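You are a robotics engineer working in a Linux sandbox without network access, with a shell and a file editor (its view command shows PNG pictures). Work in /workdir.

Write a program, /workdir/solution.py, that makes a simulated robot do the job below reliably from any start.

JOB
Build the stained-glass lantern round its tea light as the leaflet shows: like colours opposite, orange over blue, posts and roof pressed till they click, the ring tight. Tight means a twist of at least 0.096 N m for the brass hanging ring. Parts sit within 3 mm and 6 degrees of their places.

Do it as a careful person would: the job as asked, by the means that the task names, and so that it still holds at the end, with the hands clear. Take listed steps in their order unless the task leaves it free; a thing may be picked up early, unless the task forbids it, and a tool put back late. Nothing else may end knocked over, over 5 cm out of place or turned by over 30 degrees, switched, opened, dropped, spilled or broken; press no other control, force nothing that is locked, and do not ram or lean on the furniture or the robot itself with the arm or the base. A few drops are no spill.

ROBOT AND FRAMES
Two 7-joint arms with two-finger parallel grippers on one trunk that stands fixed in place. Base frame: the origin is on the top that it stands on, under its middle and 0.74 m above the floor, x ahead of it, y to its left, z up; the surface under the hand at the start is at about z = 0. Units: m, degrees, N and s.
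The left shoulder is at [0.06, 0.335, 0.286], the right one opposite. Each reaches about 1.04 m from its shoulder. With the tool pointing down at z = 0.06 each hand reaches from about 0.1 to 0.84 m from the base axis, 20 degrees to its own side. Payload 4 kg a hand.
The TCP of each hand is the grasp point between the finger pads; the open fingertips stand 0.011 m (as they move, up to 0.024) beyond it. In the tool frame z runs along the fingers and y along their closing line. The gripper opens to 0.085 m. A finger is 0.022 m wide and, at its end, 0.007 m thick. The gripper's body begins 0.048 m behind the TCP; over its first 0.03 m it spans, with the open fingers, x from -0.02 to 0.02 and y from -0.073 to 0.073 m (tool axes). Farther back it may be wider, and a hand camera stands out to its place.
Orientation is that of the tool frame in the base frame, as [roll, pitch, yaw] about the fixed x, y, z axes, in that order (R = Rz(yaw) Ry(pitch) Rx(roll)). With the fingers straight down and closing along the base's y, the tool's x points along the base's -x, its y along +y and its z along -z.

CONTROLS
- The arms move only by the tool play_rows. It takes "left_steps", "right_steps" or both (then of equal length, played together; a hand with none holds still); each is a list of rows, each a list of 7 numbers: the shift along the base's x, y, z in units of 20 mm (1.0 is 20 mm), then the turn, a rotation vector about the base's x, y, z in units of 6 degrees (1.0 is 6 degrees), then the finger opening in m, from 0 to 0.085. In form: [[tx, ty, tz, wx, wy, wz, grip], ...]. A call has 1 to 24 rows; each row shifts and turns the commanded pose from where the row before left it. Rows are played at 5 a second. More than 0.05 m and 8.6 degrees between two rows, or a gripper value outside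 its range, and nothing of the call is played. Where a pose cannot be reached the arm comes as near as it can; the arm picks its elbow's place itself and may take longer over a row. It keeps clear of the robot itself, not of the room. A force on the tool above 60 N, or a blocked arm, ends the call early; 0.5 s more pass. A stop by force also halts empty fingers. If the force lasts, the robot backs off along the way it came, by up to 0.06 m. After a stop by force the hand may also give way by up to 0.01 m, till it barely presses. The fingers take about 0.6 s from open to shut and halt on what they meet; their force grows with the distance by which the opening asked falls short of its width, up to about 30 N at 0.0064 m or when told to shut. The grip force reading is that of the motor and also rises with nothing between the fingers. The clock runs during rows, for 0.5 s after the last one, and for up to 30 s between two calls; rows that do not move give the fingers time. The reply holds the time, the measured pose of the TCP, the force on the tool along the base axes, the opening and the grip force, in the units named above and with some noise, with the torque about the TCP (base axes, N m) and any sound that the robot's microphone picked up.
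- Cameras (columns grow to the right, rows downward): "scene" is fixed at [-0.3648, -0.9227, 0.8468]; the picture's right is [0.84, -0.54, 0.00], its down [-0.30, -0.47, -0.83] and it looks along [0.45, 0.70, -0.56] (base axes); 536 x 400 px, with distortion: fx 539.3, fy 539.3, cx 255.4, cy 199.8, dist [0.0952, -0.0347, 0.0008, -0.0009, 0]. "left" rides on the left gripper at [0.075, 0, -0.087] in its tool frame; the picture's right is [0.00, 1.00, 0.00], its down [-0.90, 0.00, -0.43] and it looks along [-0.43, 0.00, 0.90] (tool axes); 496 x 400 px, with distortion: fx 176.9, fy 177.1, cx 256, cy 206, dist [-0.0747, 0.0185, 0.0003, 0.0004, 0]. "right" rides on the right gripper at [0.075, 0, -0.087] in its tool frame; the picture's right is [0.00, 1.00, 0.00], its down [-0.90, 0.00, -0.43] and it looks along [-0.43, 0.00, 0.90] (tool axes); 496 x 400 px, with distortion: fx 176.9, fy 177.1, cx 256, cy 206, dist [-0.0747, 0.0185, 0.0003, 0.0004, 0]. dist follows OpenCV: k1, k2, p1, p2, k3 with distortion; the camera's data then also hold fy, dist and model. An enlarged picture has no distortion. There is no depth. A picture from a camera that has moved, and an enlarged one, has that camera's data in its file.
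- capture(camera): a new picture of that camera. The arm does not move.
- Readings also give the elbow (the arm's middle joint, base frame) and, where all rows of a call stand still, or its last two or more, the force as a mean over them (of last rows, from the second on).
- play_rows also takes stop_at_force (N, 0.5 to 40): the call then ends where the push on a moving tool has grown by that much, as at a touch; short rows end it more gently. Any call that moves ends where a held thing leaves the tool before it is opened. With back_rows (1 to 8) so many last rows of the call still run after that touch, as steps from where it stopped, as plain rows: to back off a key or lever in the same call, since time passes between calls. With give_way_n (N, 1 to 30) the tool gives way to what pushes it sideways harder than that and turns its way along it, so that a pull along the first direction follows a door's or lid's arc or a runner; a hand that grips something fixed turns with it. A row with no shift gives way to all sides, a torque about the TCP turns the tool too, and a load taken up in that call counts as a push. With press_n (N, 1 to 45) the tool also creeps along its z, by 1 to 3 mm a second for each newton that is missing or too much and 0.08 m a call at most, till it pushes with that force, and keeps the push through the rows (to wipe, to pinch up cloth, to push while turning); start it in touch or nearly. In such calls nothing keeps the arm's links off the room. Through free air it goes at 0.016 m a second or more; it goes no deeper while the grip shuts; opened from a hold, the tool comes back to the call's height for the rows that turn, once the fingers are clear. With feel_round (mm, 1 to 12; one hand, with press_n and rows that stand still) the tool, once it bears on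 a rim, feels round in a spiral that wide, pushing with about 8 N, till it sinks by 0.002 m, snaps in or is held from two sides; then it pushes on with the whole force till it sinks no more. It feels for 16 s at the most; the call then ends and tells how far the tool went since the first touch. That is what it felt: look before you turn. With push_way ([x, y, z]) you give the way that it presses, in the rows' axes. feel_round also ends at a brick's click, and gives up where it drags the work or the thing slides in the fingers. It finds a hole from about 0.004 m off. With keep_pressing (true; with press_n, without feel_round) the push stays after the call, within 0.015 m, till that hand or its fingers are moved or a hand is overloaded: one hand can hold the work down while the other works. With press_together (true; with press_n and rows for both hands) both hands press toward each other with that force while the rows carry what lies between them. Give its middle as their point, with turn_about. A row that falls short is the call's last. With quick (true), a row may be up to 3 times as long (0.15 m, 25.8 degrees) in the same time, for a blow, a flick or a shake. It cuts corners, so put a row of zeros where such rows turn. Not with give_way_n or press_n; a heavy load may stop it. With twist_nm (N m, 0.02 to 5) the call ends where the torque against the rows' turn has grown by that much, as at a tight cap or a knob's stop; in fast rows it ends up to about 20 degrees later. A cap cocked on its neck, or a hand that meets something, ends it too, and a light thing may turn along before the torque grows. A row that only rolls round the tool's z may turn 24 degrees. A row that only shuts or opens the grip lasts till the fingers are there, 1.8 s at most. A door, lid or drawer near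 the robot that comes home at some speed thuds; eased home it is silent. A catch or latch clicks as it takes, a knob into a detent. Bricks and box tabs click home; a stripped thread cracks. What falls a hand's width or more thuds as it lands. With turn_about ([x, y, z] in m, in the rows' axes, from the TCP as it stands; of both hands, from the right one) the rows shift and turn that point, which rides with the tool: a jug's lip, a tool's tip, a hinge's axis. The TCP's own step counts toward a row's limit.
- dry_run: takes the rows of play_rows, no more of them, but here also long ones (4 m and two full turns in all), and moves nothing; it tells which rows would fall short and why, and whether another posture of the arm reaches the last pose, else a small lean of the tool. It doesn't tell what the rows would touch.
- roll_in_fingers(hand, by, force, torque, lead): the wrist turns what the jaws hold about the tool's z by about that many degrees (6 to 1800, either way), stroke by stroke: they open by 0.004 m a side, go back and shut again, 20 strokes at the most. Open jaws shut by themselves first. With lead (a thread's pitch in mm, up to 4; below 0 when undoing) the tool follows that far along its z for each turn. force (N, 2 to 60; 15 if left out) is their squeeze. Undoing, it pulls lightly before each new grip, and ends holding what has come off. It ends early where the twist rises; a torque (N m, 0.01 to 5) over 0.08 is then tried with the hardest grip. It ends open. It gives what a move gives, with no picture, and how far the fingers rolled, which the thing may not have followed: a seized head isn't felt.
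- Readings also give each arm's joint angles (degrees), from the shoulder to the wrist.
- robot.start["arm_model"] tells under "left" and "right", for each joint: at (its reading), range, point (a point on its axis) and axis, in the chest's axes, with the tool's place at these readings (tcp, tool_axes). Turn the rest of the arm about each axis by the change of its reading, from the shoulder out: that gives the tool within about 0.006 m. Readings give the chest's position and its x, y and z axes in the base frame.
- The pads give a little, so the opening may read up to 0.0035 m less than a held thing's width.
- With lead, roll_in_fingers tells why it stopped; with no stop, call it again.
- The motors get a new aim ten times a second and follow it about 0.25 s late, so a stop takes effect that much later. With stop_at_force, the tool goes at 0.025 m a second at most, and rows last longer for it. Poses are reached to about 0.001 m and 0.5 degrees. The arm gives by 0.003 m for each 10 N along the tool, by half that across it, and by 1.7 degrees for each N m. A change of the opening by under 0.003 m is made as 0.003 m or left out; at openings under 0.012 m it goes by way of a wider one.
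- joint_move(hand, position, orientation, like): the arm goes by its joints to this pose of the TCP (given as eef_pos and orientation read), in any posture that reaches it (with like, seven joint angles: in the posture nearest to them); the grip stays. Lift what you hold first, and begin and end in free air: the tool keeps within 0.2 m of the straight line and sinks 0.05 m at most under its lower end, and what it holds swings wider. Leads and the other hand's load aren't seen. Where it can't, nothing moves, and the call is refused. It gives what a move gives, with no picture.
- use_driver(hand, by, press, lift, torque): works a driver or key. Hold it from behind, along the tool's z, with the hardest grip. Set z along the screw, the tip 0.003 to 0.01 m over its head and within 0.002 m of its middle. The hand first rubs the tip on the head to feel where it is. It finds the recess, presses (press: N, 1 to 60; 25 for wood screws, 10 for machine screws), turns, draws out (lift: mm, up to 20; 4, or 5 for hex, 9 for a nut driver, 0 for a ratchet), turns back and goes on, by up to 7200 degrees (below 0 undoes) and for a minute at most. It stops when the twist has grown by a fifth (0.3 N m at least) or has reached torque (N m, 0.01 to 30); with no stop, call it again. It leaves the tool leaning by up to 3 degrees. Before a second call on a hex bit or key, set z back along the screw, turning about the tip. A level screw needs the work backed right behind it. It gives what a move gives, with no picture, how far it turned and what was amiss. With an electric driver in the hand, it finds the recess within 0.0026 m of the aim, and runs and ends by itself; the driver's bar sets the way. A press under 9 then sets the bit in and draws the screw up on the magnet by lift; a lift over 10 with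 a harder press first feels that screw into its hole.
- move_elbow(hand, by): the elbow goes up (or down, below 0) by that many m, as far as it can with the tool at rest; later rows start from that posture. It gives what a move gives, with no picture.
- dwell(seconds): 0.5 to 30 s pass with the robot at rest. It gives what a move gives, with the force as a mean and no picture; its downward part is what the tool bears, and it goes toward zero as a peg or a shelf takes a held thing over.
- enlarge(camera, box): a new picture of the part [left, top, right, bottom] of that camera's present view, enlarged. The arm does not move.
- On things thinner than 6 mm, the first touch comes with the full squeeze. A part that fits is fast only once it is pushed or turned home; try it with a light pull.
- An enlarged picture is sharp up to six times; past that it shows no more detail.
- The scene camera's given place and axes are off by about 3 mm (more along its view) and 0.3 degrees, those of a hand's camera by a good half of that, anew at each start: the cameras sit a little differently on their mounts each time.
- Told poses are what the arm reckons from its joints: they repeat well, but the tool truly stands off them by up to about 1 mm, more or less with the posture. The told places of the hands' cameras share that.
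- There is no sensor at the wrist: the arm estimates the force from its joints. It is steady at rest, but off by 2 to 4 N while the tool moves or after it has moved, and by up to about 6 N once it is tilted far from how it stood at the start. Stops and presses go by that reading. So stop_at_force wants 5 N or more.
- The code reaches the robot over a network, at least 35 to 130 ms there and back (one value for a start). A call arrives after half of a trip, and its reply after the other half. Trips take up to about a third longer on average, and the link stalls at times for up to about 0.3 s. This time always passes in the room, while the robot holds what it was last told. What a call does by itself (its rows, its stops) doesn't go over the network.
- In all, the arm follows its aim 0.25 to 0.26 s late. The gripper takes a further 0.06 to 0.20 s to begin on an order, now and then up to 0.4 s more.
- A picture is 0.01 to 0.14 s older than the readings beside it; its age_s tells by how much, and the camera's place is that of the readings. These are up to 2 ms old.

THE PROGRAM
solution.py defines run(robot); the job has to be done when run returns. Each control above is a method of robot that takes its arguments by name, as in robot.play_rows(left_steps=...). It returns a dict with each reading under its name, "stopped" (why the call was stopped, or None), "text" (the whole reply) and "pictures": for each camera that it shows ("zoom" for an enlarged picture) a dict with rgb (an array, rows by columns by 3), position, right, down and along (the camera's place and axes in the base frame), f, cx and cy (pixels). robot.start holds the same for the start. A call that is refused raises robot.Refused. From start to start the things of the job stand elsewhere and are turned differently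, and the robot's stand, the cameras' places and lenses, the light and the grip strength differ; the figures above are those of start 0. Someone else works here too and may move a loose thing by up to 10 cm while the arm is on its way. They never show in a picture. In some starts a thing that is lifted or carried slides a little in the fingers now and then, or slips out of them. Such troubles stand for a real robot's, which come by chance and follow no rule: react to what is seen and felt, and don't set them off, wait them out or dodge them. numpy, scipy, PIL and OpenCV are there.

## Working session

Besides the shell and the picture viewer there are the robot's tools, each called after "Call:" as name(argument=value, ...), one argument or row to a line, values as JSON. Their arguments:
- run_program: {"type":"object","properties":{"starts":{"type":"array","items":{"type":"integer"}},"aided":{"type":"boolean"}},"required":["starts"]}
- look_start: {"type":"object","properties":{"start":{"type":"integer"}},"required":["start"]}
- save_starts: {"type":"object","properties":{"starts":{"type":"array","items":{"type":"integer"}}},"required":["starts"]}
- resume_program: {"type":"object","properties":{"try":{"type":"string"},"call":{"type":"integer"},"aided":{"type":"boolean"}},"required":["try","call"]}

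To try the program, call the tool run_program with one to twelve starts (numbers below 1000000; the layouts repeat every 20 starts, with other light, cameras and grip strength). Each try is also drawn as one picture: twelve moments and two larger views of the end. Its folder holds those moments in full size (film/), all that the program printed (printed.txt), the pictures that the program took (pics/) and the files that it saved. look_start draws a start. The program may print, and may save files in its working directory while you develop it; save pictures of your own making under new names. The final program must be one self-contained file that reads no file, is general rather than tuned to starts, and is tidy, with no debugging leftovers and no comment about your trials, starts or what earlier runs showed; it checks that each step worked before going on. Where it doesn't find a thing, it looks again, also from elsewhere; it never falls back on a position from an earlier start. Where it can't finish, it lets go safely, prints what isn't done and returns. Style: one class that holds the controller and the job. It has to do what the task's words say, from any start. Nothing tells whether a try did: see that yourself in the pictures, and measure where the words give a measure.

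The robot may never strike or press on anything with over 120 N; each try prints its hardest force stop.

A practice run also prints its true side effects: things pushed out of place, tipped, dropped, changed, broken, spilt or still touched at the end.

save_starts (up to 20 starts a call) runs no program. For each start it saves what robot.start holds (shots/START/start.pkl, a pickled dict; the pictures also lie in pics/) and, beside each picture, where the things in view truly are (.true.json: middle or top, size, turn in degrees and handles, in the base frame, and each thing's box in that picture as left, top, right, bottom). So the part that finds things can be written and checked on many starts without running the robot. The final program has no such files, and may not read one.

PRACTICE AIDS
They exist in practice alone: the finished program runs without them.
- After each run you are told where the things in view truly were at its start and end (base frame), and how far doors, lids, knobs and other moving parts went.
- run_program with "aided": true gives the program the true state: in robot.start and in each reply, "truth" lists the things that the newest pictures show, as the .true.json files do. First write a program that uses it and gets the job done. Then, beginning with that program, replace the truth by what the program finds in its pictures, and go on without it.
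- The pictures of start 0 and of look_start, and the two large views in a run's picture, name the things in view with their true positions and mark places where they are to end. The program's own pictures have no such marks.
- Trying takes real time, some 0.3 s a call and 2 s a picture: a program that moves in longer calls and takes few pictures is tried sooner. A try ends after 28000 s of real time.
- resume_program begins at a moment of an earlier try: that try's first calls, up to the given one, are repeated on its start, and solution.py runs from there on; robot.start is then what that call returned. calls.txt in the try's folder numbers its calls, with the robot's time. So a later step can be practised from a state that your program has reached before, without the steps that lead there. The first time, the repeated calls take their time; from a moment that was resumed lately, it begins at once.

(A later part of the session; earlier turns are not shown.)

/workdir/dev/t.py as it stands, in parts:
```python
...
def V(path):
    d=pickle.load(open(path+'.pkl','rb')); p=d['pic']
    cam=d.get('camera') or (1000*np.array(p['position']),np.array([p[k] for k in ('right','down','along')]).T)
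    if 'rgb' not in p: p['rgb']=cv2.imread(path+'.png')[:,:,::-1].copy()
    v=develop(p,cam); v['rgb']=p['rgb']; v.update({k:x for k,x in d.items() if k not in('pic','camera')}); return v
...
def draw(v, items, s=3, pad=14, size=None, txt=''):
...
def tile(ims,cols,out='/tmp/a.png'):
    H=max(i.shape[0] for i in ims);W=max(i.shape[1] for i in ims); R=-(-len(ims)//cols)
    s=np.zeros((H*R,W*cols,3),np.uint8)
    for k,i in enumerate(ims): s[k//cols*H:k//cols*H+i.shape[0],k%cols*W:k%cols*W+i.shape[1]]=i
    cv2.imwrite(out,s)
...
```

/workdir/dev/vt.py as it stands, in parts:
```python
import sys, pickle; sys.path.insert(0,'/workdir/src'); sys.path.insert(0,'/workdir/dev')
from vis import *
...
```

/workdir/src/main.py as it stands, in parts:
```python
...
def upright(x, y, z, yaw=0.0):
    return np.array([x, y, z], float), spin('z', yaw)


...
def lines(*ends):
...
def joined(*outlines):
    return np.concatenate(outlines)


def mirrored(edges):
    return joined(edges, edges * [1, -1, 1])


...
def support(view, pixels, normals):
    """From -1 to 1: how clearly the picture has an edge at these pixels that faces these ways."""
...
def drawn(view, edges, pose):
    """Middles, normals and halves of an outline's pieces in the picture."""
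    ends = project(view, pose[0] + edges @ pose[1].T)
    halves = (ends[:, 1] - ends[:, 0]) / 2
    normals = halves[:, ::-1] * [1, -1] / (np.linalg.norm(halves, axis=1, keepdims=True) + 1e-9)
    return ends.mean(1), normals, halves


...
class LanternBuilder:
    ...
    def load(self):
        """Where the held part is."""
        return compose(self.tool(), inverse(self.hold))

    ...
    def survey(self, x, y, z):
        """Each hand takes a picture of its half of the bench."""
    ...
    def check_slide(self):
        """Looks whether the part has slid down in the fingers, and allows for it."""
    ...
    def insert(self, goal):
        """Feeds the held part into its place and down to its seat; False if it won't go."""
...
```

```bash
cd /workdir; cat dev/debug.py; cat dev/t.py; cat dev/mk.sh dev/dig.sh; ls; ls runs dev; nproc
```

```text
# ======== development layer
import pickle as _pickle, traceback as _tb
np.set_printoptions(precision=2, suppress=True, linewidth=200)
_fit = fit
_LAST = {}
def fit(view, edges, pose, spans):
    found, q = _fit(view, edges, pose, spans)
    if view is _LAST.get('view'):
        self = _LAST['dev']
        self.rec.update(edges=edges, guess=pose, spans=spans, found=found, q=q)
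        self.rec.setdefault('fits', []).append((edges, pose, spans, found, q))
        _pickle.dump(self.rec, open(self.name + '.pkl', 'wb'))
        _log(f'  M {self.name} q={q:.2f} at {found[0]} yaw {heading(found):.1f} change {_rel(pose, found)}')
    return found, q
def _rel(a, b):
    d = compose(inverse(a), b); return np.r_[d[0], np.degrees(Rotation.from_matrix(d[1]).as_rotvec())]
_LOG = open('log.txt', 'w')
def _log(*a): print(*a, file=_LOG, flush=True)
class Dev(LanternBuilder):
    n = 0; calls = 0; where = ()
    def call(self, control, **a):
        r = super().call(control, **a); self.calls += 1
        h = self.hand; L = self.reading
        if control == 'enlarge': self.raw = r['pictures']['zoom']
        else:
            rows = a.get(h + '_steps', [])
            foot = ''
            if self.part: foot = f'foot {self.load()[0]} rot {np.degrees(Rotation.from_matrix(self.load()[1]).as_rotvec())}'
            _log(f'    #{self.calls} t{L["t"]} {"/".join(self.where[1:])} {h[0]} n{len(rows)} tcp {self.tool()[0]} {foot} F{L[h + "_wrist_force"]} Tz {L[h + "_torque"][2]} op {1000 * L[h + "_opening"]:.1f} J {np.round(L[h + "_joint angles"]).astype(int)}')
        if r.get('heard') or (r.get('stopped') and 'as much as was asked' not in r['stopped']):
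            _log(f'  !! #{self.calls} t{L["t"]} step {self.done} {"/".join(self.where)} heard={r.get("heard")} clicks={self.clicks} stopped={r.get("stopped")}')
        return r
    def picture(self, box):
        v = super().picture(box); self.n += 1
        self.name = f'p{self.n:03d}_{self.done:02d}_{self.where[-1] if self.where else ""}'
        cv2.imwrite(self.name + '.png', self.raw['rgb'][:, :, ::-1])
        self.rec = {'pic': {k: x for k, x in self.raw.items() if k != 'rgb'}, 'camera': v['camera'], 'tool': self.tool(), 'hand': self.hand,
                    'hold': self.hold if self.part else None, 'part': STEPS[min(self.done, 18)][0].name, 'truth': self.reading.get('truth'), 'lantern': self.lantern}
        _pickle.dump(self.rec, open(self.name + '.pkl', 'wb'))
        return v
    def close_up(self, *a):
        v = super().close_up(*a); _LAST['view'] = v; _LAST['dev'] = self
        return v
def _wrap(name):
    f = getattr(LanternBuilder, name)
    def g(self, *a, **k):
        self.where += (name,)
        if name == 'mount_part':
            _log(f'== step {self.done} {a[0].name} {a[1:]} call {self.calls} t {self.reading["t"]}')
            _pickle.dump({k: v for k, v in vars(self).items() if k in ('aim', 'grip', 'mount', 'hand', 'lantern', 'board', 'ceiling', 'clicks', 'catches', 'done', 'calls', 'n')}, open(f'state{self.done:02d}.pkl', 'wb'))
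        try:
            h0 = self.hold
            r = f(self, *a, **k)
            if name == 'check_slide' and abs(h0[0][2] - self.hold[0][2]) > 0.5: _log(f'  !! #{self.calls} step {self.done} slide {self.hold[0][2] - h0[0][2]:.1f}')
            if r is False or (r is None and name == 'inspect'): _log(f'  !! #{self.calls} step {self.done} {name} -> {r}')
            if name in ('prod', 'loop_lead'): _log(f'  R {name} {r}')
            if name == 'sink': _log(f'  S sink left {r:.1f}')
            return r
        finally:
            self.where = self.where[:-1]
    setattr(Dev, name, g)
for _n in [n for n in vars(LanternBuilder) if callable(getattr(LanternBuilder, n)) and n not in
           ('__init__', 'call', 'tool', 'load', 'lost', 'wound_up', 'fly', 'close_up', 'shift_camera', 'both_hands', 'rows_to', 'move', 'picture', 'measure', 'camera_at', 'carry', 'run', 'build', 'likely_spots')]:
    _wrap(_n)
def run(robot):
    d = Dev(robot)
    try:
        d.run()
    except Exception:
        print(_tb.format_exc())
    print('t', d.reading['t'], 'calls', d.calls, 'pictures', d.n, 'clicks', d.clicks)
import sys, pickle, glob; sys.path.insert(0,'/workdir/src')
from main import *
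np.set_printoptions(precision=2,suppress=True,linewidth=220)
def V(path):
    d=pickle.load(open(path+'.pkl','rb')); p=d['pic']
    cam=d.get('camera') or (1000*np.array(p['position']),np.array([p[k] for k in ('right','down','along')]).T)
    if 'rgb' not in p: p['rgb']=cv2.imread(path+'.png')[:,:,::-1].copy()
    v=develop(p,cam); v['rgb']=p['rgb']; v.update({k:x for k,x in d.items() if k not in('pic','camera')}); return v
def tool(v,h): return 1000*np.array(v['read'][h+'_eef_pos']), spin('xyz',v['read'][h+'_orientation'])
def draw(v, items, s=3, pad=14, size=None, txt=''):
    E=[project(v,p[0]+e@p[1].T) for e,p in items]
    A=np.concatenate(E).reshape(-1,2); lo=np.clip(A.min(0)-pad,0,[480,380]).astype(int); hi=np.clip(A.max(0)+pad,lo+10,[495,393]).astype(int)
    im=v['rgb'][lo[1]:hi[1],lo[0]:hi[0],::-1]
    if size: s=min(size[0]/im.shape[1],size[1]/im.shape[0])
    im=cv2.resize((255*(im/255.)**0.75).astype(np.uint8),None,fx=s,fy=s,interpolation=cv2.INTER_CUBIC)
    for k,e in enumerate(E):
        for a,b in (e-lo+0.5)*s-0.5:
            m=(a+b)/2; a=m+(a-m)*.5; b=m+(b-m)*.5
            cv2.line(im,tuple((a*16).astype(int)),tuple((b*16).astype(int)),[(255,255,0),(255,0,255),(0,255,255)][k%3],1,cv2.LINE_AA,4)
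    if size:
        o=np.zeros((size[1],size[0],3),np.uint8); o[:im.shape[0],:im.shape[1]]=im[:size[1],:size[0]]; im=o
    cv2.putText(im,txt,(2,12),0,0.4,(0,0,0),3); cv2.putText(im,txt,(2,12),0,0.4,(255,255,255),1)
    return im
def tile(ims,cols,out='/tmp/a.png'):
    H=max(i.shape[0] for i in ims);W=max(i.shape[1] for i in ims); R=-(-len(ims)//cols)
    s=np.zeros((H*R,W*cols,3),np.uint8)
    for k,i in enumerate(ims): s[k//cols*H:k//cols*H+i.shape[0],k%cols*W:k%cols*W+i.shape[1]]=i
    cv2.imwrite(out,s)
def rel(a,b):
    d=compose(inverse(a),b); return np.r_[d[0],np.degrees(Rotation.from_matrix(d[1]).as_rotvec())]
def misses(view, edges, pose, width=2.0):
    steps=np.arange(-4.5,4.6,0.25)
    middles, normals, half = drawn(view, edges, pose)
    grid = middles[:, None] + steps[:, None] * normals[:, None]
    profile = sum(cv2.remap(view['planes'], (grid + t * half[:, None]).astype(np.float32), None, cv2.INTER_CUBIC, borderMode=cv2.BORDER_REPLICATE) for t in (-0.7, 0, 0.7))
    slope = np.linalg.norm(profile[:, 2:] - profile[:, :-2], axis=2)
    peak=(slope*np.exp(-(steps[1:-1]/width)**2/4)).argmax(1); m=steps[1:-1][peak]
    return m, normals, support(view,middles+m[:,None]*normals,normals)
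#!/bin/bash
cd /workdir; if [ "$1" = final ]; then cp src/main.py solution.py; else cat src/main.py dev/debug.py $@ > solution.py; fi; python3 -m pyflakes solution.py 2>/dev/null | grep -v redefinition; python3 -c "import ast;ast.parse(open('/workdir/solution.py').read())"
#!/bin/bash
for d in "$@"; do echo; echo "######## $d"; grep -E '^==|!!|  S |R prod' $d/log.txt | grep -v "heard=.*snap.* stopped=None" | cut -c1-220 | awk '/^==/{printf "\n%s %s%s t%s:",$3,$4,$5,$NF; next} /  S /{printf " %s",$NF; next} {printf "\n   %s",$0}'; echo; cat $d/printed.txt; done
dev
pics
runs
shots
solution.py
src
start0
dev:
base.py
debug.py
dig.sh
e1.py
e10.py
e11.py
e2.py
e3.py
e4.py
e5.py
e6.py
e7.py
e8.py
e9.py
geo.py
mk.sh
mot.py
sheet.py
t.py
vt.py

runs:
002_start1
003_start0
004_start0
005_start0
006_start0
007_start0
008_start0
009_start0
010_start101
010_start102
010_start103
010_start104
010_start105
010_start106
011_start0
012_start0
013_start2
013_start3
013_start4
013_start5
014_start3
015_start0
016_start0
017_start2
017_start4
017_start6
017_start7
2
```

```bash
cd /workdir; ls runs/017_start4 | head -20; ls runs/017_start4/film; ls start0/pics; dev/dig.sh runs/017_start4 runs/017_start7 | cut -c1-200 | head -120
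```

```text
calls.txt
film
film.png
log.txt
p001_00_calibrate.pkl
p001_00_calibrate.png
p002_00_survey.pkl
p002_00_survey.png
p003_00_calibrate.pkl
p003_00_calibrate.png
p004_00_survey.pkl
p004_00_survey.png
p005_00_inspect.pkl
p005_00_inspect.png
p006_00_inspect.pkl
p006_00_inspect.png
p007_00_inspect.pkl
p007_00_inspect.png
p008_00_inspect.pkl
p008_00_inspect.png
00_0s.png
01_34s.png
02_71s.png
03_108s.png
04_156s.png
05_220s.png
06_274s.png
07_388s.png
08_536s.png
09_661s.png
10_774s.png
11_896s.png
000_left.json
000_left.png
000_right.json
000_right.png
000_scene.json
000_scene.png

######## runs/017_start4

     R prod 28.799999999999997
     R prod 28.799999999999997
0 tealight t49.4: 0.2 2.2
1 post(42, t77.5: 0.1 2.0
2 post(42, t117.9: -0.0 2.1
3 post(-42, t152.1: 0.0 2.3
4 post(-42, t188.4: -0.0 1.9
5 bluepane t224.3: 0.2 2.2
6 bluepane t262.8: 0.4 2.2
7 greenpane t297.8: -0.4 1.9
8 greenpane t334.0: -0.0 1.9
9 glazingbar t364.5: -0.1 2.1
10 glazingbar t396.0: 0.6 1.9
11 glazingbar t428.9: 2.8 2.9 0.0 1.9
12 glazingbar t474.6: -0.2 1.7
13 orangepane t503.7: 0.6
     !! #435 t536.1 step 13 mount_part/place/insert/sink heard=pop clicks=3 stopped=None 1.7
14 orangepane t539.4: -0.6 1.5
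15 redpane t578.0: -0.4 1.9
16 redpane t616.3: 0.1 1.6
17 roof(0, t643.4: 0.6 2.1
18 ring(0, t679.4: 1.3 1.9
The lantern is built.
t 896.2 calls 723 pictures 170 clicks 5

######## runs/017_start7

     R prod 29.0
     R prod 29.0
0 tealight t49.8: 0.3 2.1
1 post(42, t75.6: -0.3 2.1
2 post(42, t117.3: 0.1 2.1
3 post(-42, t151.4:
     !! #132 step 3 slide 1.6 0.8 1.7
     !! #144 t184.4 step 3 mount_part/let_go/set_grip heard=pop clicks=2 stopped=None
     !! #154 t194.6 step 3 mount_part/reseat_posts/prod/press/ease_off heard=pop clicks=2 stopped=None
     R prod 133.0
4 post(-42, t195.4: 0.4 2.2
5 bluepane t233.6: 0.1 2.2
6 bluepane t270.3: -0.5 2.0
7 greenpane t305.6: -0.1 2.1
8 greenpane t341.0: 0.3 2.2
9 glazingbar t375.1: -0.0 1.7
10 glazingbar t406.5: -0.0 1.9
11 glazingbar t437.4: 0.6 1.9
12 glazingbar t469.3:
     !! #407 t495.6 step 12 mount_part/place/insert/sink heard=pop clicks=3 stopped=None 0.4
     !! #408 t498.7 step 12 mount_part/place/insert/sink heard=snap clicks=4 stopped=stopped in row 11 (left hand): the force on the tool changed by as much as was asked; the commanded pose now lies o
13 orangepane t501.8: 0.3 2.8
14 orangepane t533.8:
     !! #454 t561.0 step 14 mount_part/place/insert/line_up heard=None clicks=4 stopped=stopped in row 2 (right hand): the held thing left the tool; the commanded pose is now the measured one 9.7 9.7 
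     !! #454 step 14 insert -> False -15.3
     !! #479 step 14 inspect -> None
Stopped: no orange pane was to be seen.
Not done: orange pane, red pane, red pane, roof, ring.
t 602.9 calls 480 pictures 110 clicks 4
```

View /workdir/start0/pics/000_scene.png

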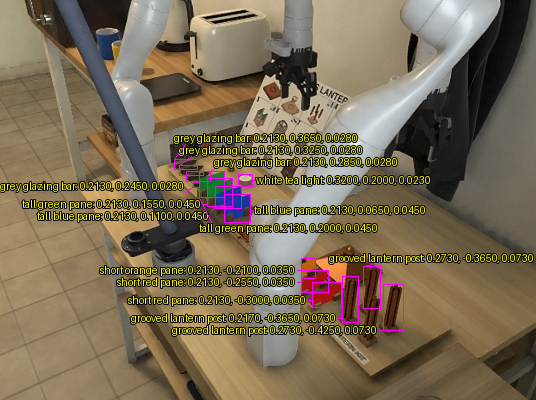

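View /workdir/runs/017_start4/film.png

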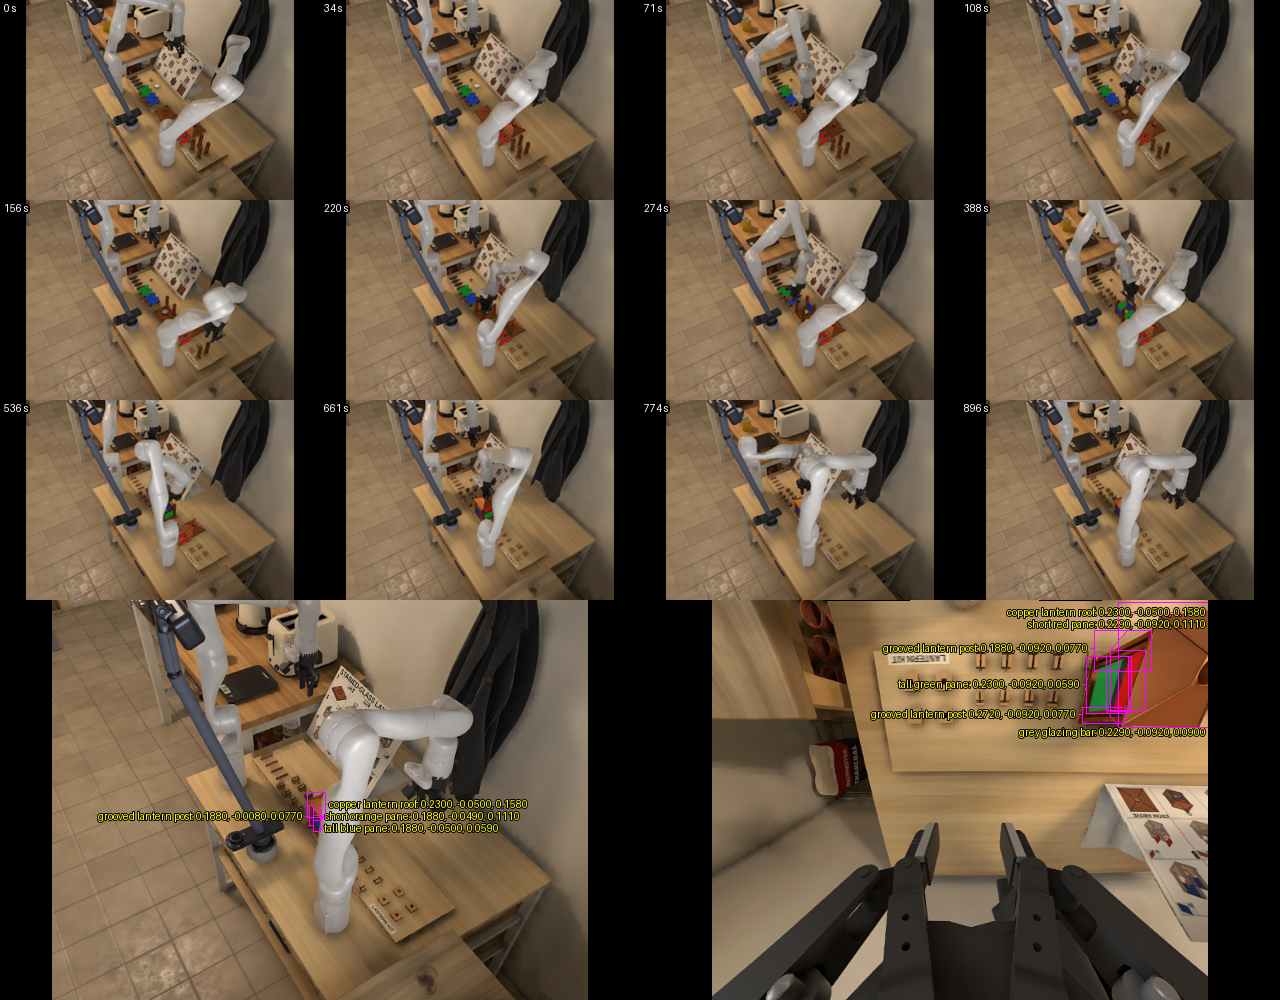

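```bash
cd /workdir; awk '/== step 18/{f=1} f' runs/017_start4/log.txt | grep -E 'R loop|tighten' | cut -c1-190 | awk '{ if ($0 ~ /R loop/) print; else print $1,$2,$3,$5, $(NF-12),$(NF-11),$(NF-10),$(NF-9),$(NF-8)}' | head -150 | paste -sd' ' | cut -c1-200 ; grep 'R loop' runs/017_start4/log.txt | awk '{printf "%.0f ", $3}'; echo; cat runs/017_start4/printed.txt; sed -n '/== step 5/,/== step 6/p' runs/017_start4/log.txt | cut -c1-210
```

```text
#584 t720.3 tighten/set_grip n1 Tz -0.03 op 44.8 J #585 t721.5 tighten n3 Tz 0.0 op 44.8 J #586 t723.0 tighten/set_grip n1 Tz -0.02 op 20.6 J #587 t724.5 tighten n4 Tz -0.03 op 20.6 J   R loop_lead -2
-25 -25 -25 -25 -28 -28 -22 -22 -28 -26 -27 -28 -22 -24 -24 -22 -27 -25 -27 -27 -27 -23 -23 -23 -25 -28 -25 -25 -28 -25 -25 -25 -25 -25 -25 -25 -25 -25 -25 -25 -25 -26 -25 -24 21 18 
The lantern is built.
t 896.2 calls 723 pictures 170 clicks 5
== step 5 blue pane (42, 0, True) call 175 t 224.3
    #176 t228.3 find/use/park r n16 tcp [ 360.1 -320.4  310.3]  F[-0.6, 1.4, 0.5] Tz 0.08 op 31.8 J [ -70   26 -100  105   26   81  145]
    #177 t231.1 find/inspect/travel l n11 tcp [204.  111.7 182. ]  F[-1.1, -2.8, 0.1] Tz -0.24 op 15.7 J [ -5  26 -63 119   9  59 117]
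  M p041_05_inspect q=0.68 at [212.85 109.85  14.8 ] yaw -0.2 change [ 3.76 -1.52  0.    0.    0.    0.2 ]
    #179 t232.7 find/inspect/travel l n3 tcp [207.4 109.8 114. ]  F[-1.1, -2.2, 1.1] Tz -0.08 op 15.7 J [  3  35 -55 124  18  47 112]
  M p042_05_inspect q=0.74 at [212.56 109.83  14.8 ] yaw -0.1 change [-0.3  -0.02  0.    0.    0.    0.11]
    #181 t233.6 pick l n1 tcp [208.6 109.3 114.1]  F[-0.9, -2.9, 0.9] Tz -0.14 op 15.7 J [  3  35 -55 124  18  47 112]
    #182 t235.4 pick l n6 tcp [207.9 110.6  85.5]  F[-1.3, -1.5, 1.8] Tz 0.0 op 15.7 J [  6  38 -50 126  21  42 110]
    #183 t236.3 pick l n1 tcp [207.4 109.5  82.5]  F[-0.8, -1.2, 2.3] Tz -0.05 op 15.7 J [  7  38 -50 126  22  42 109]
    #184 t237.3 pick/set_grip l n1 tcp [207.9 110.2  82.7]  F[-0.5, -1.5, 0.8] Tz 0.0 op 2.8 J [  6  38 -50 126  22  41 109]
  M p043_05_check_hold q=0.72 at [213.16 110.29  14.8 ] yaw 0.0 change [ 0.6  -0.14  0.    0.    0.    0.  ]
    #186 t239.1 pick l n5 tcp [208.1 109.7 107.8] foot [213.36 109.8   39.9 ] rot [ 0.19 -0.    0.14] F[-0.5, -2.5, -0.3] Tz -0.09 op 2.8 J [  4  35 -54 124  18  46 111]
    #187 t243.5 place/sight/travel l n19 tcp [228.   -5.5 223.1] foot [228.05  -0.12 155.21] rot [ 0.15 -0.   89.77] F[-0.7, -1.1, 1.0] Tz -0.17 op 2.8 J [ 16   9 -43 120  -6  39  36]
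  M p044_05_sight q=0.59 at [229.53 -49.86  28.8 ] yaw -0.3 change [ 0.34 -0.94  0.    0.    0.   -0.2 ]
    #189 t244.7 place/insert l n2 tcp [272.4 -55.7 222.8] foot [272.57 -50.32 154.91] rot [ 0.08 -0.08 89.7 ] F[-0.3, -1.8, 0.5] Tz 0.15 op 2.8 J [ 23  18 -39 110   3  41  30]
  M p045_05_check_slide q=0.74 at [272.44 -50.32 154.91] yaw 89.7 change [0.   0.13 0.   0.   0.   0.  ]
  M p045_05_check_slide q=0.76 at [272.43 -50.33 155.37] yaw 89.7 change [0.   0.14 5.46 0.   0.   0.  ]
    #191 t245.8 place/insert/line_up l n2 tcp [271.2 -55.  207.2] foot [271.24 -49.74 139.3 ] rot [ 0.  -0.  89.7] F[0.8, -1.4, 0.9] Tz -0.06 op 2.8 J [ 24  19 -38 111   4  38  29]
    #192 t246.7 place/insert/line_up l n1 tcp [271.2 -55.  205.9] foot [271.35 -49.74 138.  ] rot [-0.07 -0.07 89.73] F[0.2, -0.7, 1.3] Tz -0.09 op 2.8 J [ 24  19 -38 112   4  38  29]
    #193 t247.5 place/insert/line_up l n1 tcp [271.  -54.9 203.3] foot [271.04 -49.52 135.41] rot [ 0.08 -0.08 89.7 ] F[0.1, -1.4, 0.8] Tz -0.04 op 2.8 J [ 24  20 -38 112   4  37  28]
    #194 t248.3 place/insert/line_up l n1 tcp [272.  -55.5 202.1] foot [272.04 -50.12 134.21] rot [ 0.08 -0.08 89.7 ] F[0.2, -2.4, 1.3] Tz 0.02 op 2.8 J [ 24  20 -38 112   4  37  28]
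    #195 t249.1 place/insert/line_up l n1 tcp [272.2 -55.5 203.3] foot [272.35 -50.24 135.4 ] rot [-0.07 -0.07 89.73] F[-0.4, -1.6, 0.9] Tz 0.1 op 2.8 J [ 24  20 -38 112   4  37  28]
    #196 t249.9 place/insert/line_up l n1 tcp [270.7 -55.9 201.9] foot [270.85 -50.64 134.  ] rot [-0.07 -0.07 89.73] F[-0.2, -1.5, 0.7] Tz 0.08 op 2.8 J [ 25  20 -38 112   4  37  28]
    #197 t250.7 place/insert/line_up l n1 tcp [271.2 -55.  203.2] foot [271.35 -49.74 135.3 ] rot [-0.07 -0.07 89.73] F[0.1, -2.0, 0.1] Tz 0.11 op 2.8 J [ 24  20 -38 112   4  37  28]
    #198 t251.5 place/insert/line_up l n1 tcp [271.2 -55.  203. ] foot [271.35 -49.74 135.1 ] rot [-0.07 -0.07 89.73] F[-0.1, -1.9, 0.0] Tz 0.12 op 2.8 J [ 24  20 -38 112   4  37  28]
    #199 t253.1 place/insert/sink l n5 tcp [271.4 -55.3 197.9] foot [271.55 -50.04 130.  ] rot [-0.07 -0.07 89.73] F[-1.0, -1.4, 0.3] Tz 0.23 op 2.8 J [ 25  20 -37 112   5  36  28]
  S sink left 0.2
    #200 t258.5 place/insert/sink l n24 tcp [271.2 -55.3 101.5] foot [271.24 -50.04  33.6 ] rot [ 0.  -0.  89.7] F[-0.6, -0.3, 0.9] Tz 0.11 op 2.8 J [ 33  30 -28 120  12  18  23]
    #201 t259.6 place/insert/sink l n2 tcp [271.7 -55.9  96.9] foot [271.85 -50.64  29.  ] rot [-0.07 -0.07 89.73] F[-1.0, -1.0, 6.5] Tz 0.06 op 2.8 J [ 33  31 -28 120  13  17  23]
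  S sink left 2.2
    #202 t260.4 place/secure/ease_off l n1 tcp [271.3 -55.4  96.9] foot [271.45 -50.14  29.  ] rot [-0.07 -0.07 89.73] F[-0.6, -0.8, 1.2] Tz 0.06 op 2.8 J [ 33  31 -28 120  13  17  23]
    #203 t261.4 let_go/set_grip l n1 tcp [271.3 -55.5  95.5]  F[-0.8, -0.3, -0.2] Tz -0.04 op 16.1 J [ 33  31 -28 120  13  17  23]
    #204 t262.8 let_go l n4 tcp [271.1 -55.4 123.5]  F[0.0, -1.3, -0.4] Tz -0.07 op 16.1 J [ 31  28 -31 119  11  22  24]
  M p046_05_in_place q=0.42 at [271.63 -50.17  28.8 ] yaw 89.7 change [-0.13 -0.1   0.    0.    0.    0.  ]
== step 6 blue pane (-42, 0, True) call 205 t 262.8
```

```bash
cd /workdir; cat > /tmp/v.py <<'E'
import sys; sys.path.insert(0,'/workdir/dev')
from t import *
fs=sorted(glob.glob('runs/017_start4/p*check_slide.png'))
fs=[fs[i] for i in (0,1,4,5,7,9,11,13,15,17,18)]+sorted(glob.glob('runs/017_start7/p*14_check_slide.png'))
ims=[]
for f in fs:
    im=cv2.imread(f); im=cv2.resize((255*(im/255.)**0.75).astype(np.uint8),(400,320)); cv2.putText(im,f[9:-4],(2,12),0,0.4,(255,255,255),1); ims.append(im)
tile(ims,4)
E
python3 /tmp/v.py; sed -n '/== step 8/,$p' runs/017_start6/log.txt | grep -E ' M |!!' | cut -c1-170
```

```text
  M p061_08_inspect q=0.74 at [212.7  155.14  14.5 ] yaw 0.1 change [5.37 0.26 0.   0.   0.   0.2 ]
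  M p062_08_inspect q=0.73 at [212.59 155.27  14.5 ] yaw 0.2 change [-0.11  0.13  0.    0.    0.    0.11]
  M p063_08_check_hold q=0.75 at [212.71 154.99  14.5 ] yaw 0.4 change [ 0.12 -0.15  0.    0.    0.    0.  ]
  M p064_08_sight q=0.63 at [229.4  -49.81  28.5 ] yaw -0.0 change [ 0.05 -0.04  0.    0.    0.    0.03]
  M p065_08_check_slide q=0.78 at [229.84  -7.14 154.32] yaw -0.0 change [ 0.   -0.09 -0.    0.    0.    0.  ]
  M p065_08_check_slide q=0.78 at [229.83  -7.14 154.21] yaw -0.0 change [-0.   -0.09  4.9   0.    0.    0.  ]
  M p066_08_in_place q=0.45 at [225.03  -8.06  28.5 ] yaw -0.0 change [-4.38 -0.25  0.    0.    0.    0.  ]
  M p067_08_in_place q=0.42 at [233.32  -7.9   28.5 ] yaw -0.0 change [ 3.91 -0.09  0.    0.    0.    0.  ]
  M p068_08_in_place q=0.44 at [232.45  -8.1   28.5 ] yaw -0.0 change [ 3.04 -0.28  0.    0.    0.    0.  ]
  !! #290 step 8 in_place -> False
```

View /tmp/a.png

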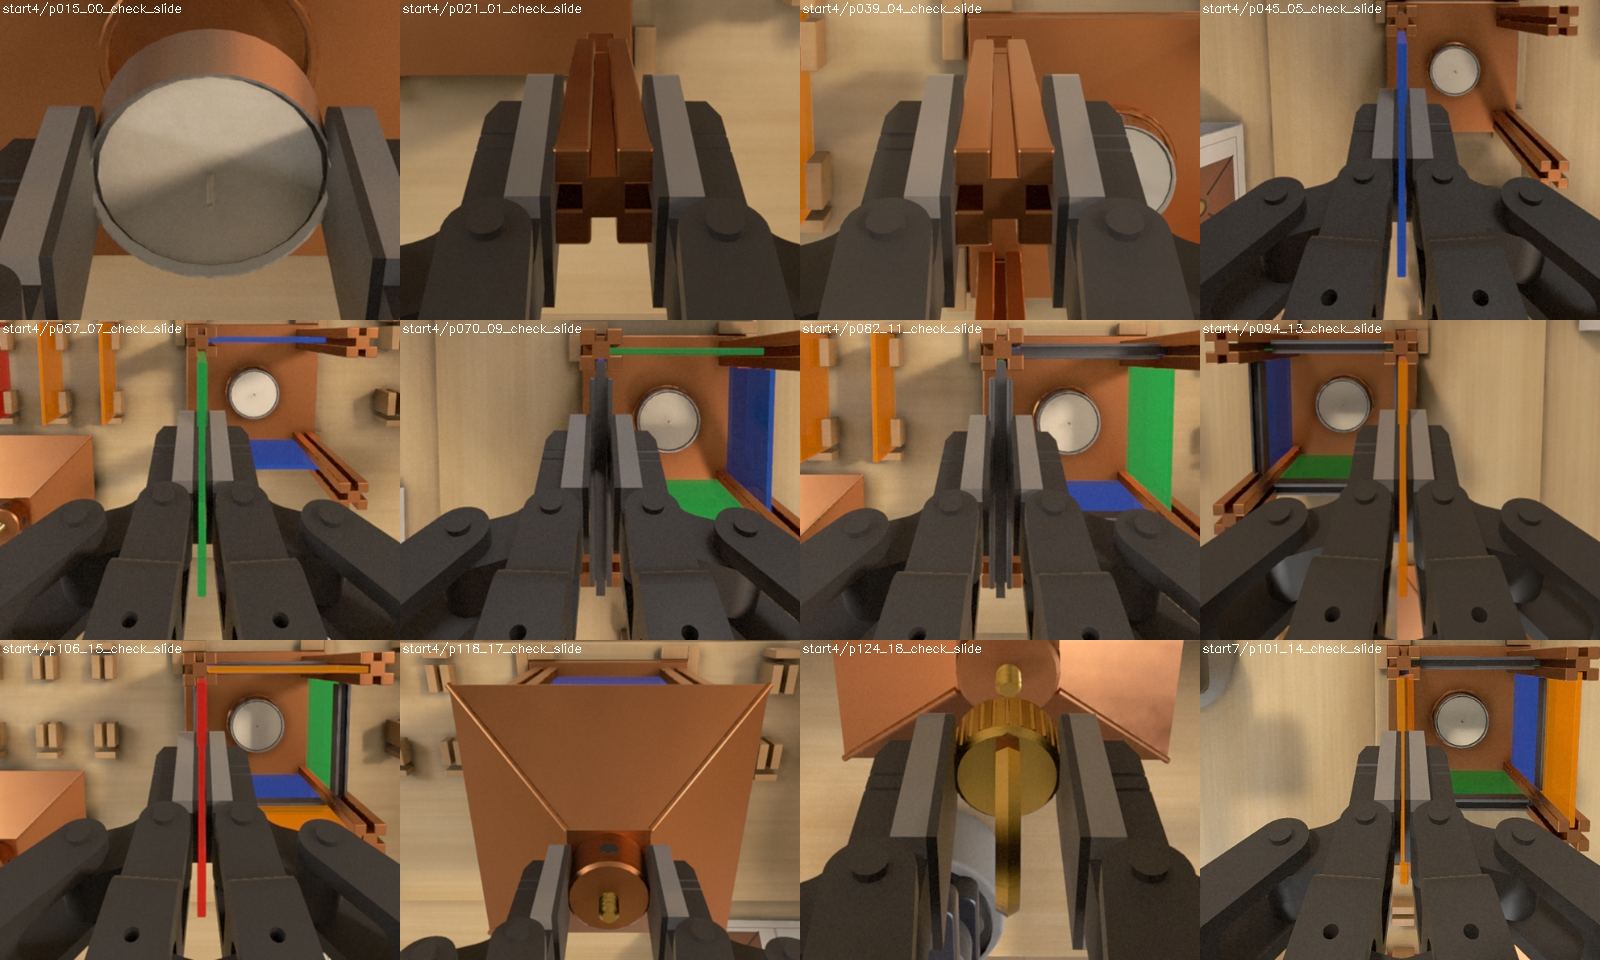

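```bash
cd /workdir; cp src/main.py src/main_v2.py; cat > /tmp/v.py <<'E'
import sys; sys.path.insert(0,'/workdir/dev')
from t import *
ims=[]
for k in ('05','09','13','01'):
    f=sorted(glob.glob(f'runs/017_start4/p*_{k}_inspect.png'))
    for g in (f[0],f[-1]):
        im=cv2.imread(g); im=cv2.resize((255*(im/255.)**0.75).astype(np.uint8),(400,320)); cv2.putText(im,g[9:-4],(2,12),0,0.4,(255,255,255),1); ims.append(im)
for g in sorted(glob.glob('runs/017_start4/p*survey.png'))[:2]+sorted(glob.glob('runs/017_start2/p*survey.png'))[-2:]:
    im=cv2.imread(g); print(im.shape); im=cv2.resize((255*(im/255.)**0.75).astype(np.uint8),(400,320)); ims.append(im)
tile(ims,4)
E
python3 /tmp/v.py; python3 - <<'E'
import pickle,glob
d=pickle.load(open(sorted(glob.glob('/workdir/runs/017_start2/p*survey.pkl'))[-1],'rb'))
for t in d['truth'][:16]: print(t)
E
cat dev/e11.py
```

```text
(394, 496, 3)
(394, 496, 3)
(394, 496, 3)
(394, 496, 3)
{'name': 'white tea light', 'centre': [0.23, -0.051, 0.037], 'size': [0.038, 0.038, 0.016], 'yaw': -80.0, 'tilt': 0, 'foot_top_z': [0.029, 0.045]}
{'name': 'tall blue pane', 'centre': [0.213, 0.065, 0.045], 'size': [0.076, 0.003, 0.06], 'yaw': 0.0, 'tilt': 0, 'foot_top_z': [0.015, 0.075]}
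{'name': 'grey glazing bar', 'centre': [0.213, 0.245, 0.028], 'size': [0.076, 0.007, 0.01], 'yaw': 0.0, 'tilt': 0, 'foot_top_z': [0.023, 0.033]}
{'name': 'short orange pane', 'centre': [0.213, -0.165, 0.035], 'size': [0.076, 0.003, 0.04], 'yaw': 0.0, 'tilt': 0, 'foot_top_z': [0.015, 0.055]}
{'name': 'tall blue pane', 'centre': [0.213, 0.11, 0.045], 'size': [0.076, 0.003, 0.06], 'yaw': 0.0, 'tilt': 0, 'foot_top_z': [0.015, 0.075]}
{'name': 'grey glazing bar', 'centre': [0.213, 0.285, 0.028], 'size': [0.076, 0.007, 0.01], 'yaw': 0.0, 'tilt': 0, 'foot_top_z': [0.023, 0.033]}
{'name': 'short orange pane', 'centre': [0.213, -0.21, 0.035], 'size': [0.076, 0.003, 0.04], 'yaw': 0.0, 'tilt': 0, 'foot_top_z': [0.015, 0.055]}
{'name': 'tall green pane', 'centre': [0.213, 0.155, 0.045], 'size': [0.076, 0.003, 0.06], 'yaw': 0.0, 'tilt': 0, 'foot_top_z': [0.015, 0.075]}
{'name': 'grey glazing bar', 'centre': [0.213, 0.325, 0.028], 'size': [0.076, 0.007, 0.01], 'yaw': 0.0, 'tilt': 0, 'foot_top_z': [0.023, 0.033]}
{'name': 'short red pane', 'centre': [0.213, -0.255, 0.035], 'size': [0.076, 0.003, 0.04], 'yaw': 0.0, 'tilt': 0, 'foot_top_z': [0.015, 0.055]}
{'name': 'tall green pane', 'centre': [0.213, 0.2, 0.045], 'size': [0.076, 0.003, 0.06], 'yaw': 0.0, 'tilt': 0, 'foot_top_z': [0.015, 0.075]}
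{'name': 'grey glazing bar', 'centre': [0.213, 0.365, 0.028], 'size': [0.076, 0.007, 0.01], 'yaw': 0.0, 'tilt': 0, 'foot_top_z': [0.023, 0.033]}
{'name': 'short red pane', 'centre': [0.213, -0.3, 0.035], 'size': [0.076, 0.003, 0.04], 'yaw': 0.0, 'tilt': 0, 'foot_top_z': [0.015, 0.055]}
{'name': 'grooved lantern post', 'centre': [0.272, -0.008, 0.077], 'size': [0.016, 0.016, 0.112], 'yaw': -90.0, 'tilt': 0, 'foot_top_z': [0.021, 0.133]}
{'name': 'grooved lantern post', 'centre': [0.272, -0.092, 0.077], 'size': [0.016, 0.016, 0.112], 'yaw': -90.0, 'tilt': 0, 'foot_top_z': [0.021, 0.133]}
{'name': 'grooved lantern post', 'centre': [0.158, -0.362, 0.021], 'size': [0.016, 0.016, 0.112], 'yaw': -104.0, 'tilt': 104, 'foot_top_z': [-0.001, 0.043]}


def run(robot):
    robot.start['pictures'] = {h: robot.capture(camera=h)['pictures'][h] for h in SIDES}
    d = Dev(robot)
    d.hand = 'left'; d.grip['left'] = 0; d.grip['right'] = 45
    d.lantern = upright(230.5, -50, 29); d.ceiling = 215; d.done = 18; d.clicks = d.catches = 5
    d.part = RING; d.hold = grip_on(RING); d.source = upright(320, 280, 15, 90)
    e = PAD_EDGES.copy(); e[..., 1] -= np.sign(e[..., 1]) * 4.5; e[..., 2] += 0.3
    seen = d.measure(e, d.tool(), {ALONG: 4, ACROSS: 4, HEIGHT: 6}); off = compose(inverse(d.tool()), seen)[0]; print('off', off); d.shift_camera(-off)
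    try:
        d.check_hold(fresh=True)
        goal = d.place(0, 0, True)
        d.tighten(goal)
        d.let_go(RING)
        print(d.in_place(RING, raised(goal, -6)))
        d.use(None)
    except Exception:
        print(_tb.format_exc())
    print('t', d.reading['t'], 'calls', d.calls, 'pictures', d.n, 'clicks', d.clicks)
```

View /tmp/a.png

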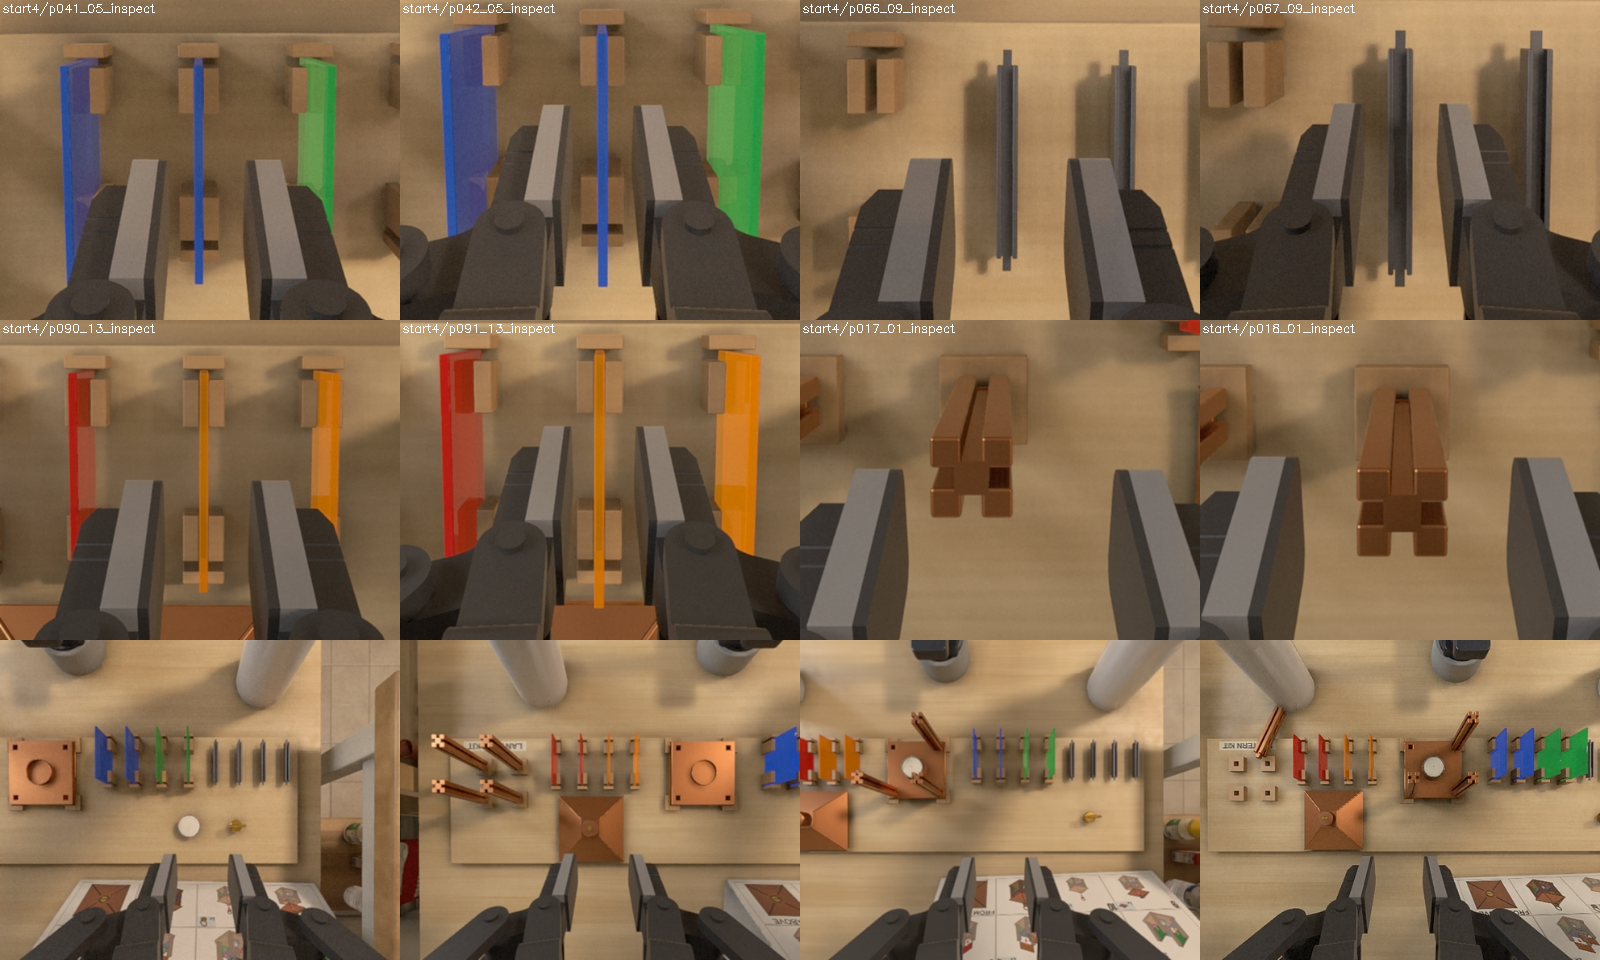

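```bash
cd /workdir; cat > /tmp/v.py <<'E'
import sys; sys.path.insert(0,'/workdir/dev')
from t import *
for k,names in (('13',['p090_13_inspect','p091_13_inspect']),('05',['p041_05_inspect','p042_05_inspect'])):
    vs=[V('runs/017_start4/'+n) for n in names]
    P=vs[1]['found']; best=[]
    for h in range(6,26,1):
        for a0 in np.arange(-40,-30,1):
          for L in np.arange(12,22,1):
            for w in (6.5,7,7.5,8,8.5):
                e=mirrored(lines(((a0,w,h),(a0+L,w,h)),((a0,2.5,h),(a0,w,h)),((a0+L,2.5,h),(a0+L,w,h))))
                s=np.mean([support(v,*drawn(v,e,P)[:2]).mean() for v in vs]); best.append((s,h,a0,L,w))
    best.sort(reverse=True); print(k,np.array(best[:6]))
E
python3 /tmp/v.py
```

```text
13 [[  0.57  22.   -35.    17.     7.5 ]
 [  0.57  20.   -35.    17.     7.5 ]
 [  0.57  19.   -35.    17.     7.5 ]
 [  0.57  21.   -35.    17.     7.5 ]
 [  0.55  23.   -35.    17.     7.5 ]
 [  0.54  17.   -35.    17.     7.5 ]]
05 [[  0.63  18.   -34.    18.     8.  ]
 [  0.62  14.   -34.    19.     8.5 ]
 [  0.61  17.   -34.    18.     8.  ]
 [  0.61  13.   -34.    19.     8.5 ]
 [  0.61  12.   -34.    19.     8.5 ]
 [  0.61  25.   -35.    18.     8.  ]]
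```

```bash
cd /workdir; cat > /tmp/v.py <<'E'
import sys; sys.path.insert(0,'/workdir/dev')
from t import *
ims=[]
for n,ys in (('p106_15_check_slide',(-165,-210)),('p082_11_check_slide',(-165,)),):
    v=V('runs/017_start4/'+n); best=[]
    for y in ys:
      P=upright(213,y,15)
      best=[]
      for h in np.arange(6,26,.5):
        for a0 in np.arange(-37,-33,.5):
          for L in np.arange(15,20,1):
            for w in (7,7.5,8):
                e=mirrored(lines(((a0,w,h),(a0+L,w,h)),((a0,2.5,h),(a0,w,h)),((a0+L,2.5,h),(a0+L,w,h)),((a0,2.,h),(a0+L,2.,h))))
                e=joined(e,e*[-1,1,1])
                s=support(v,*drawn(v,e,P)[:2]).mean(); best.append((s,h,a0,L,w))
      best.sort(reverse=True); print(n,y,np.array(best[:3]))
      s,h,a0,L,w=best[0]
      e=mirrored(lines(((a0,w,h),(a0+L,w,h)),((a0,2.5,h),(a0,w,h)),((a0+L,2.5,h),(a0+L,w,h)),((a0,2.,h),(a0+L,2.,h))));e=joined(e,e*[-1,1,1])
      ims.append(draw(v,[(e,P)],size=(400,500),pad=25))
tile(ims,3)
E
python3 /tmp/v.py
```

```text
p106_15_check_slide -165 [[  0.77  10.5  -35.    17.     8.  ]
 [  0.77  10.5  -35.5   18.     8.  ]
 [  0.77  10.5  -35.    18.     8.  ]]
p106_15_check_slide -210 [[  0.74  11.   -35.5   18.     7.5 ]
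 [  0.73  11.   -35.    18.     7.5 ]
 [  0.73  11.   -34.5   17.     7.5 ]]
p082_11_check_slide -165 [[  0.52  12.5  -34.5   17.     7.  ]
 [  0.52  12.5  -35.    18.     7.5 ]
 [  0.52  12.5  -35.    17.     7.  ]]
```

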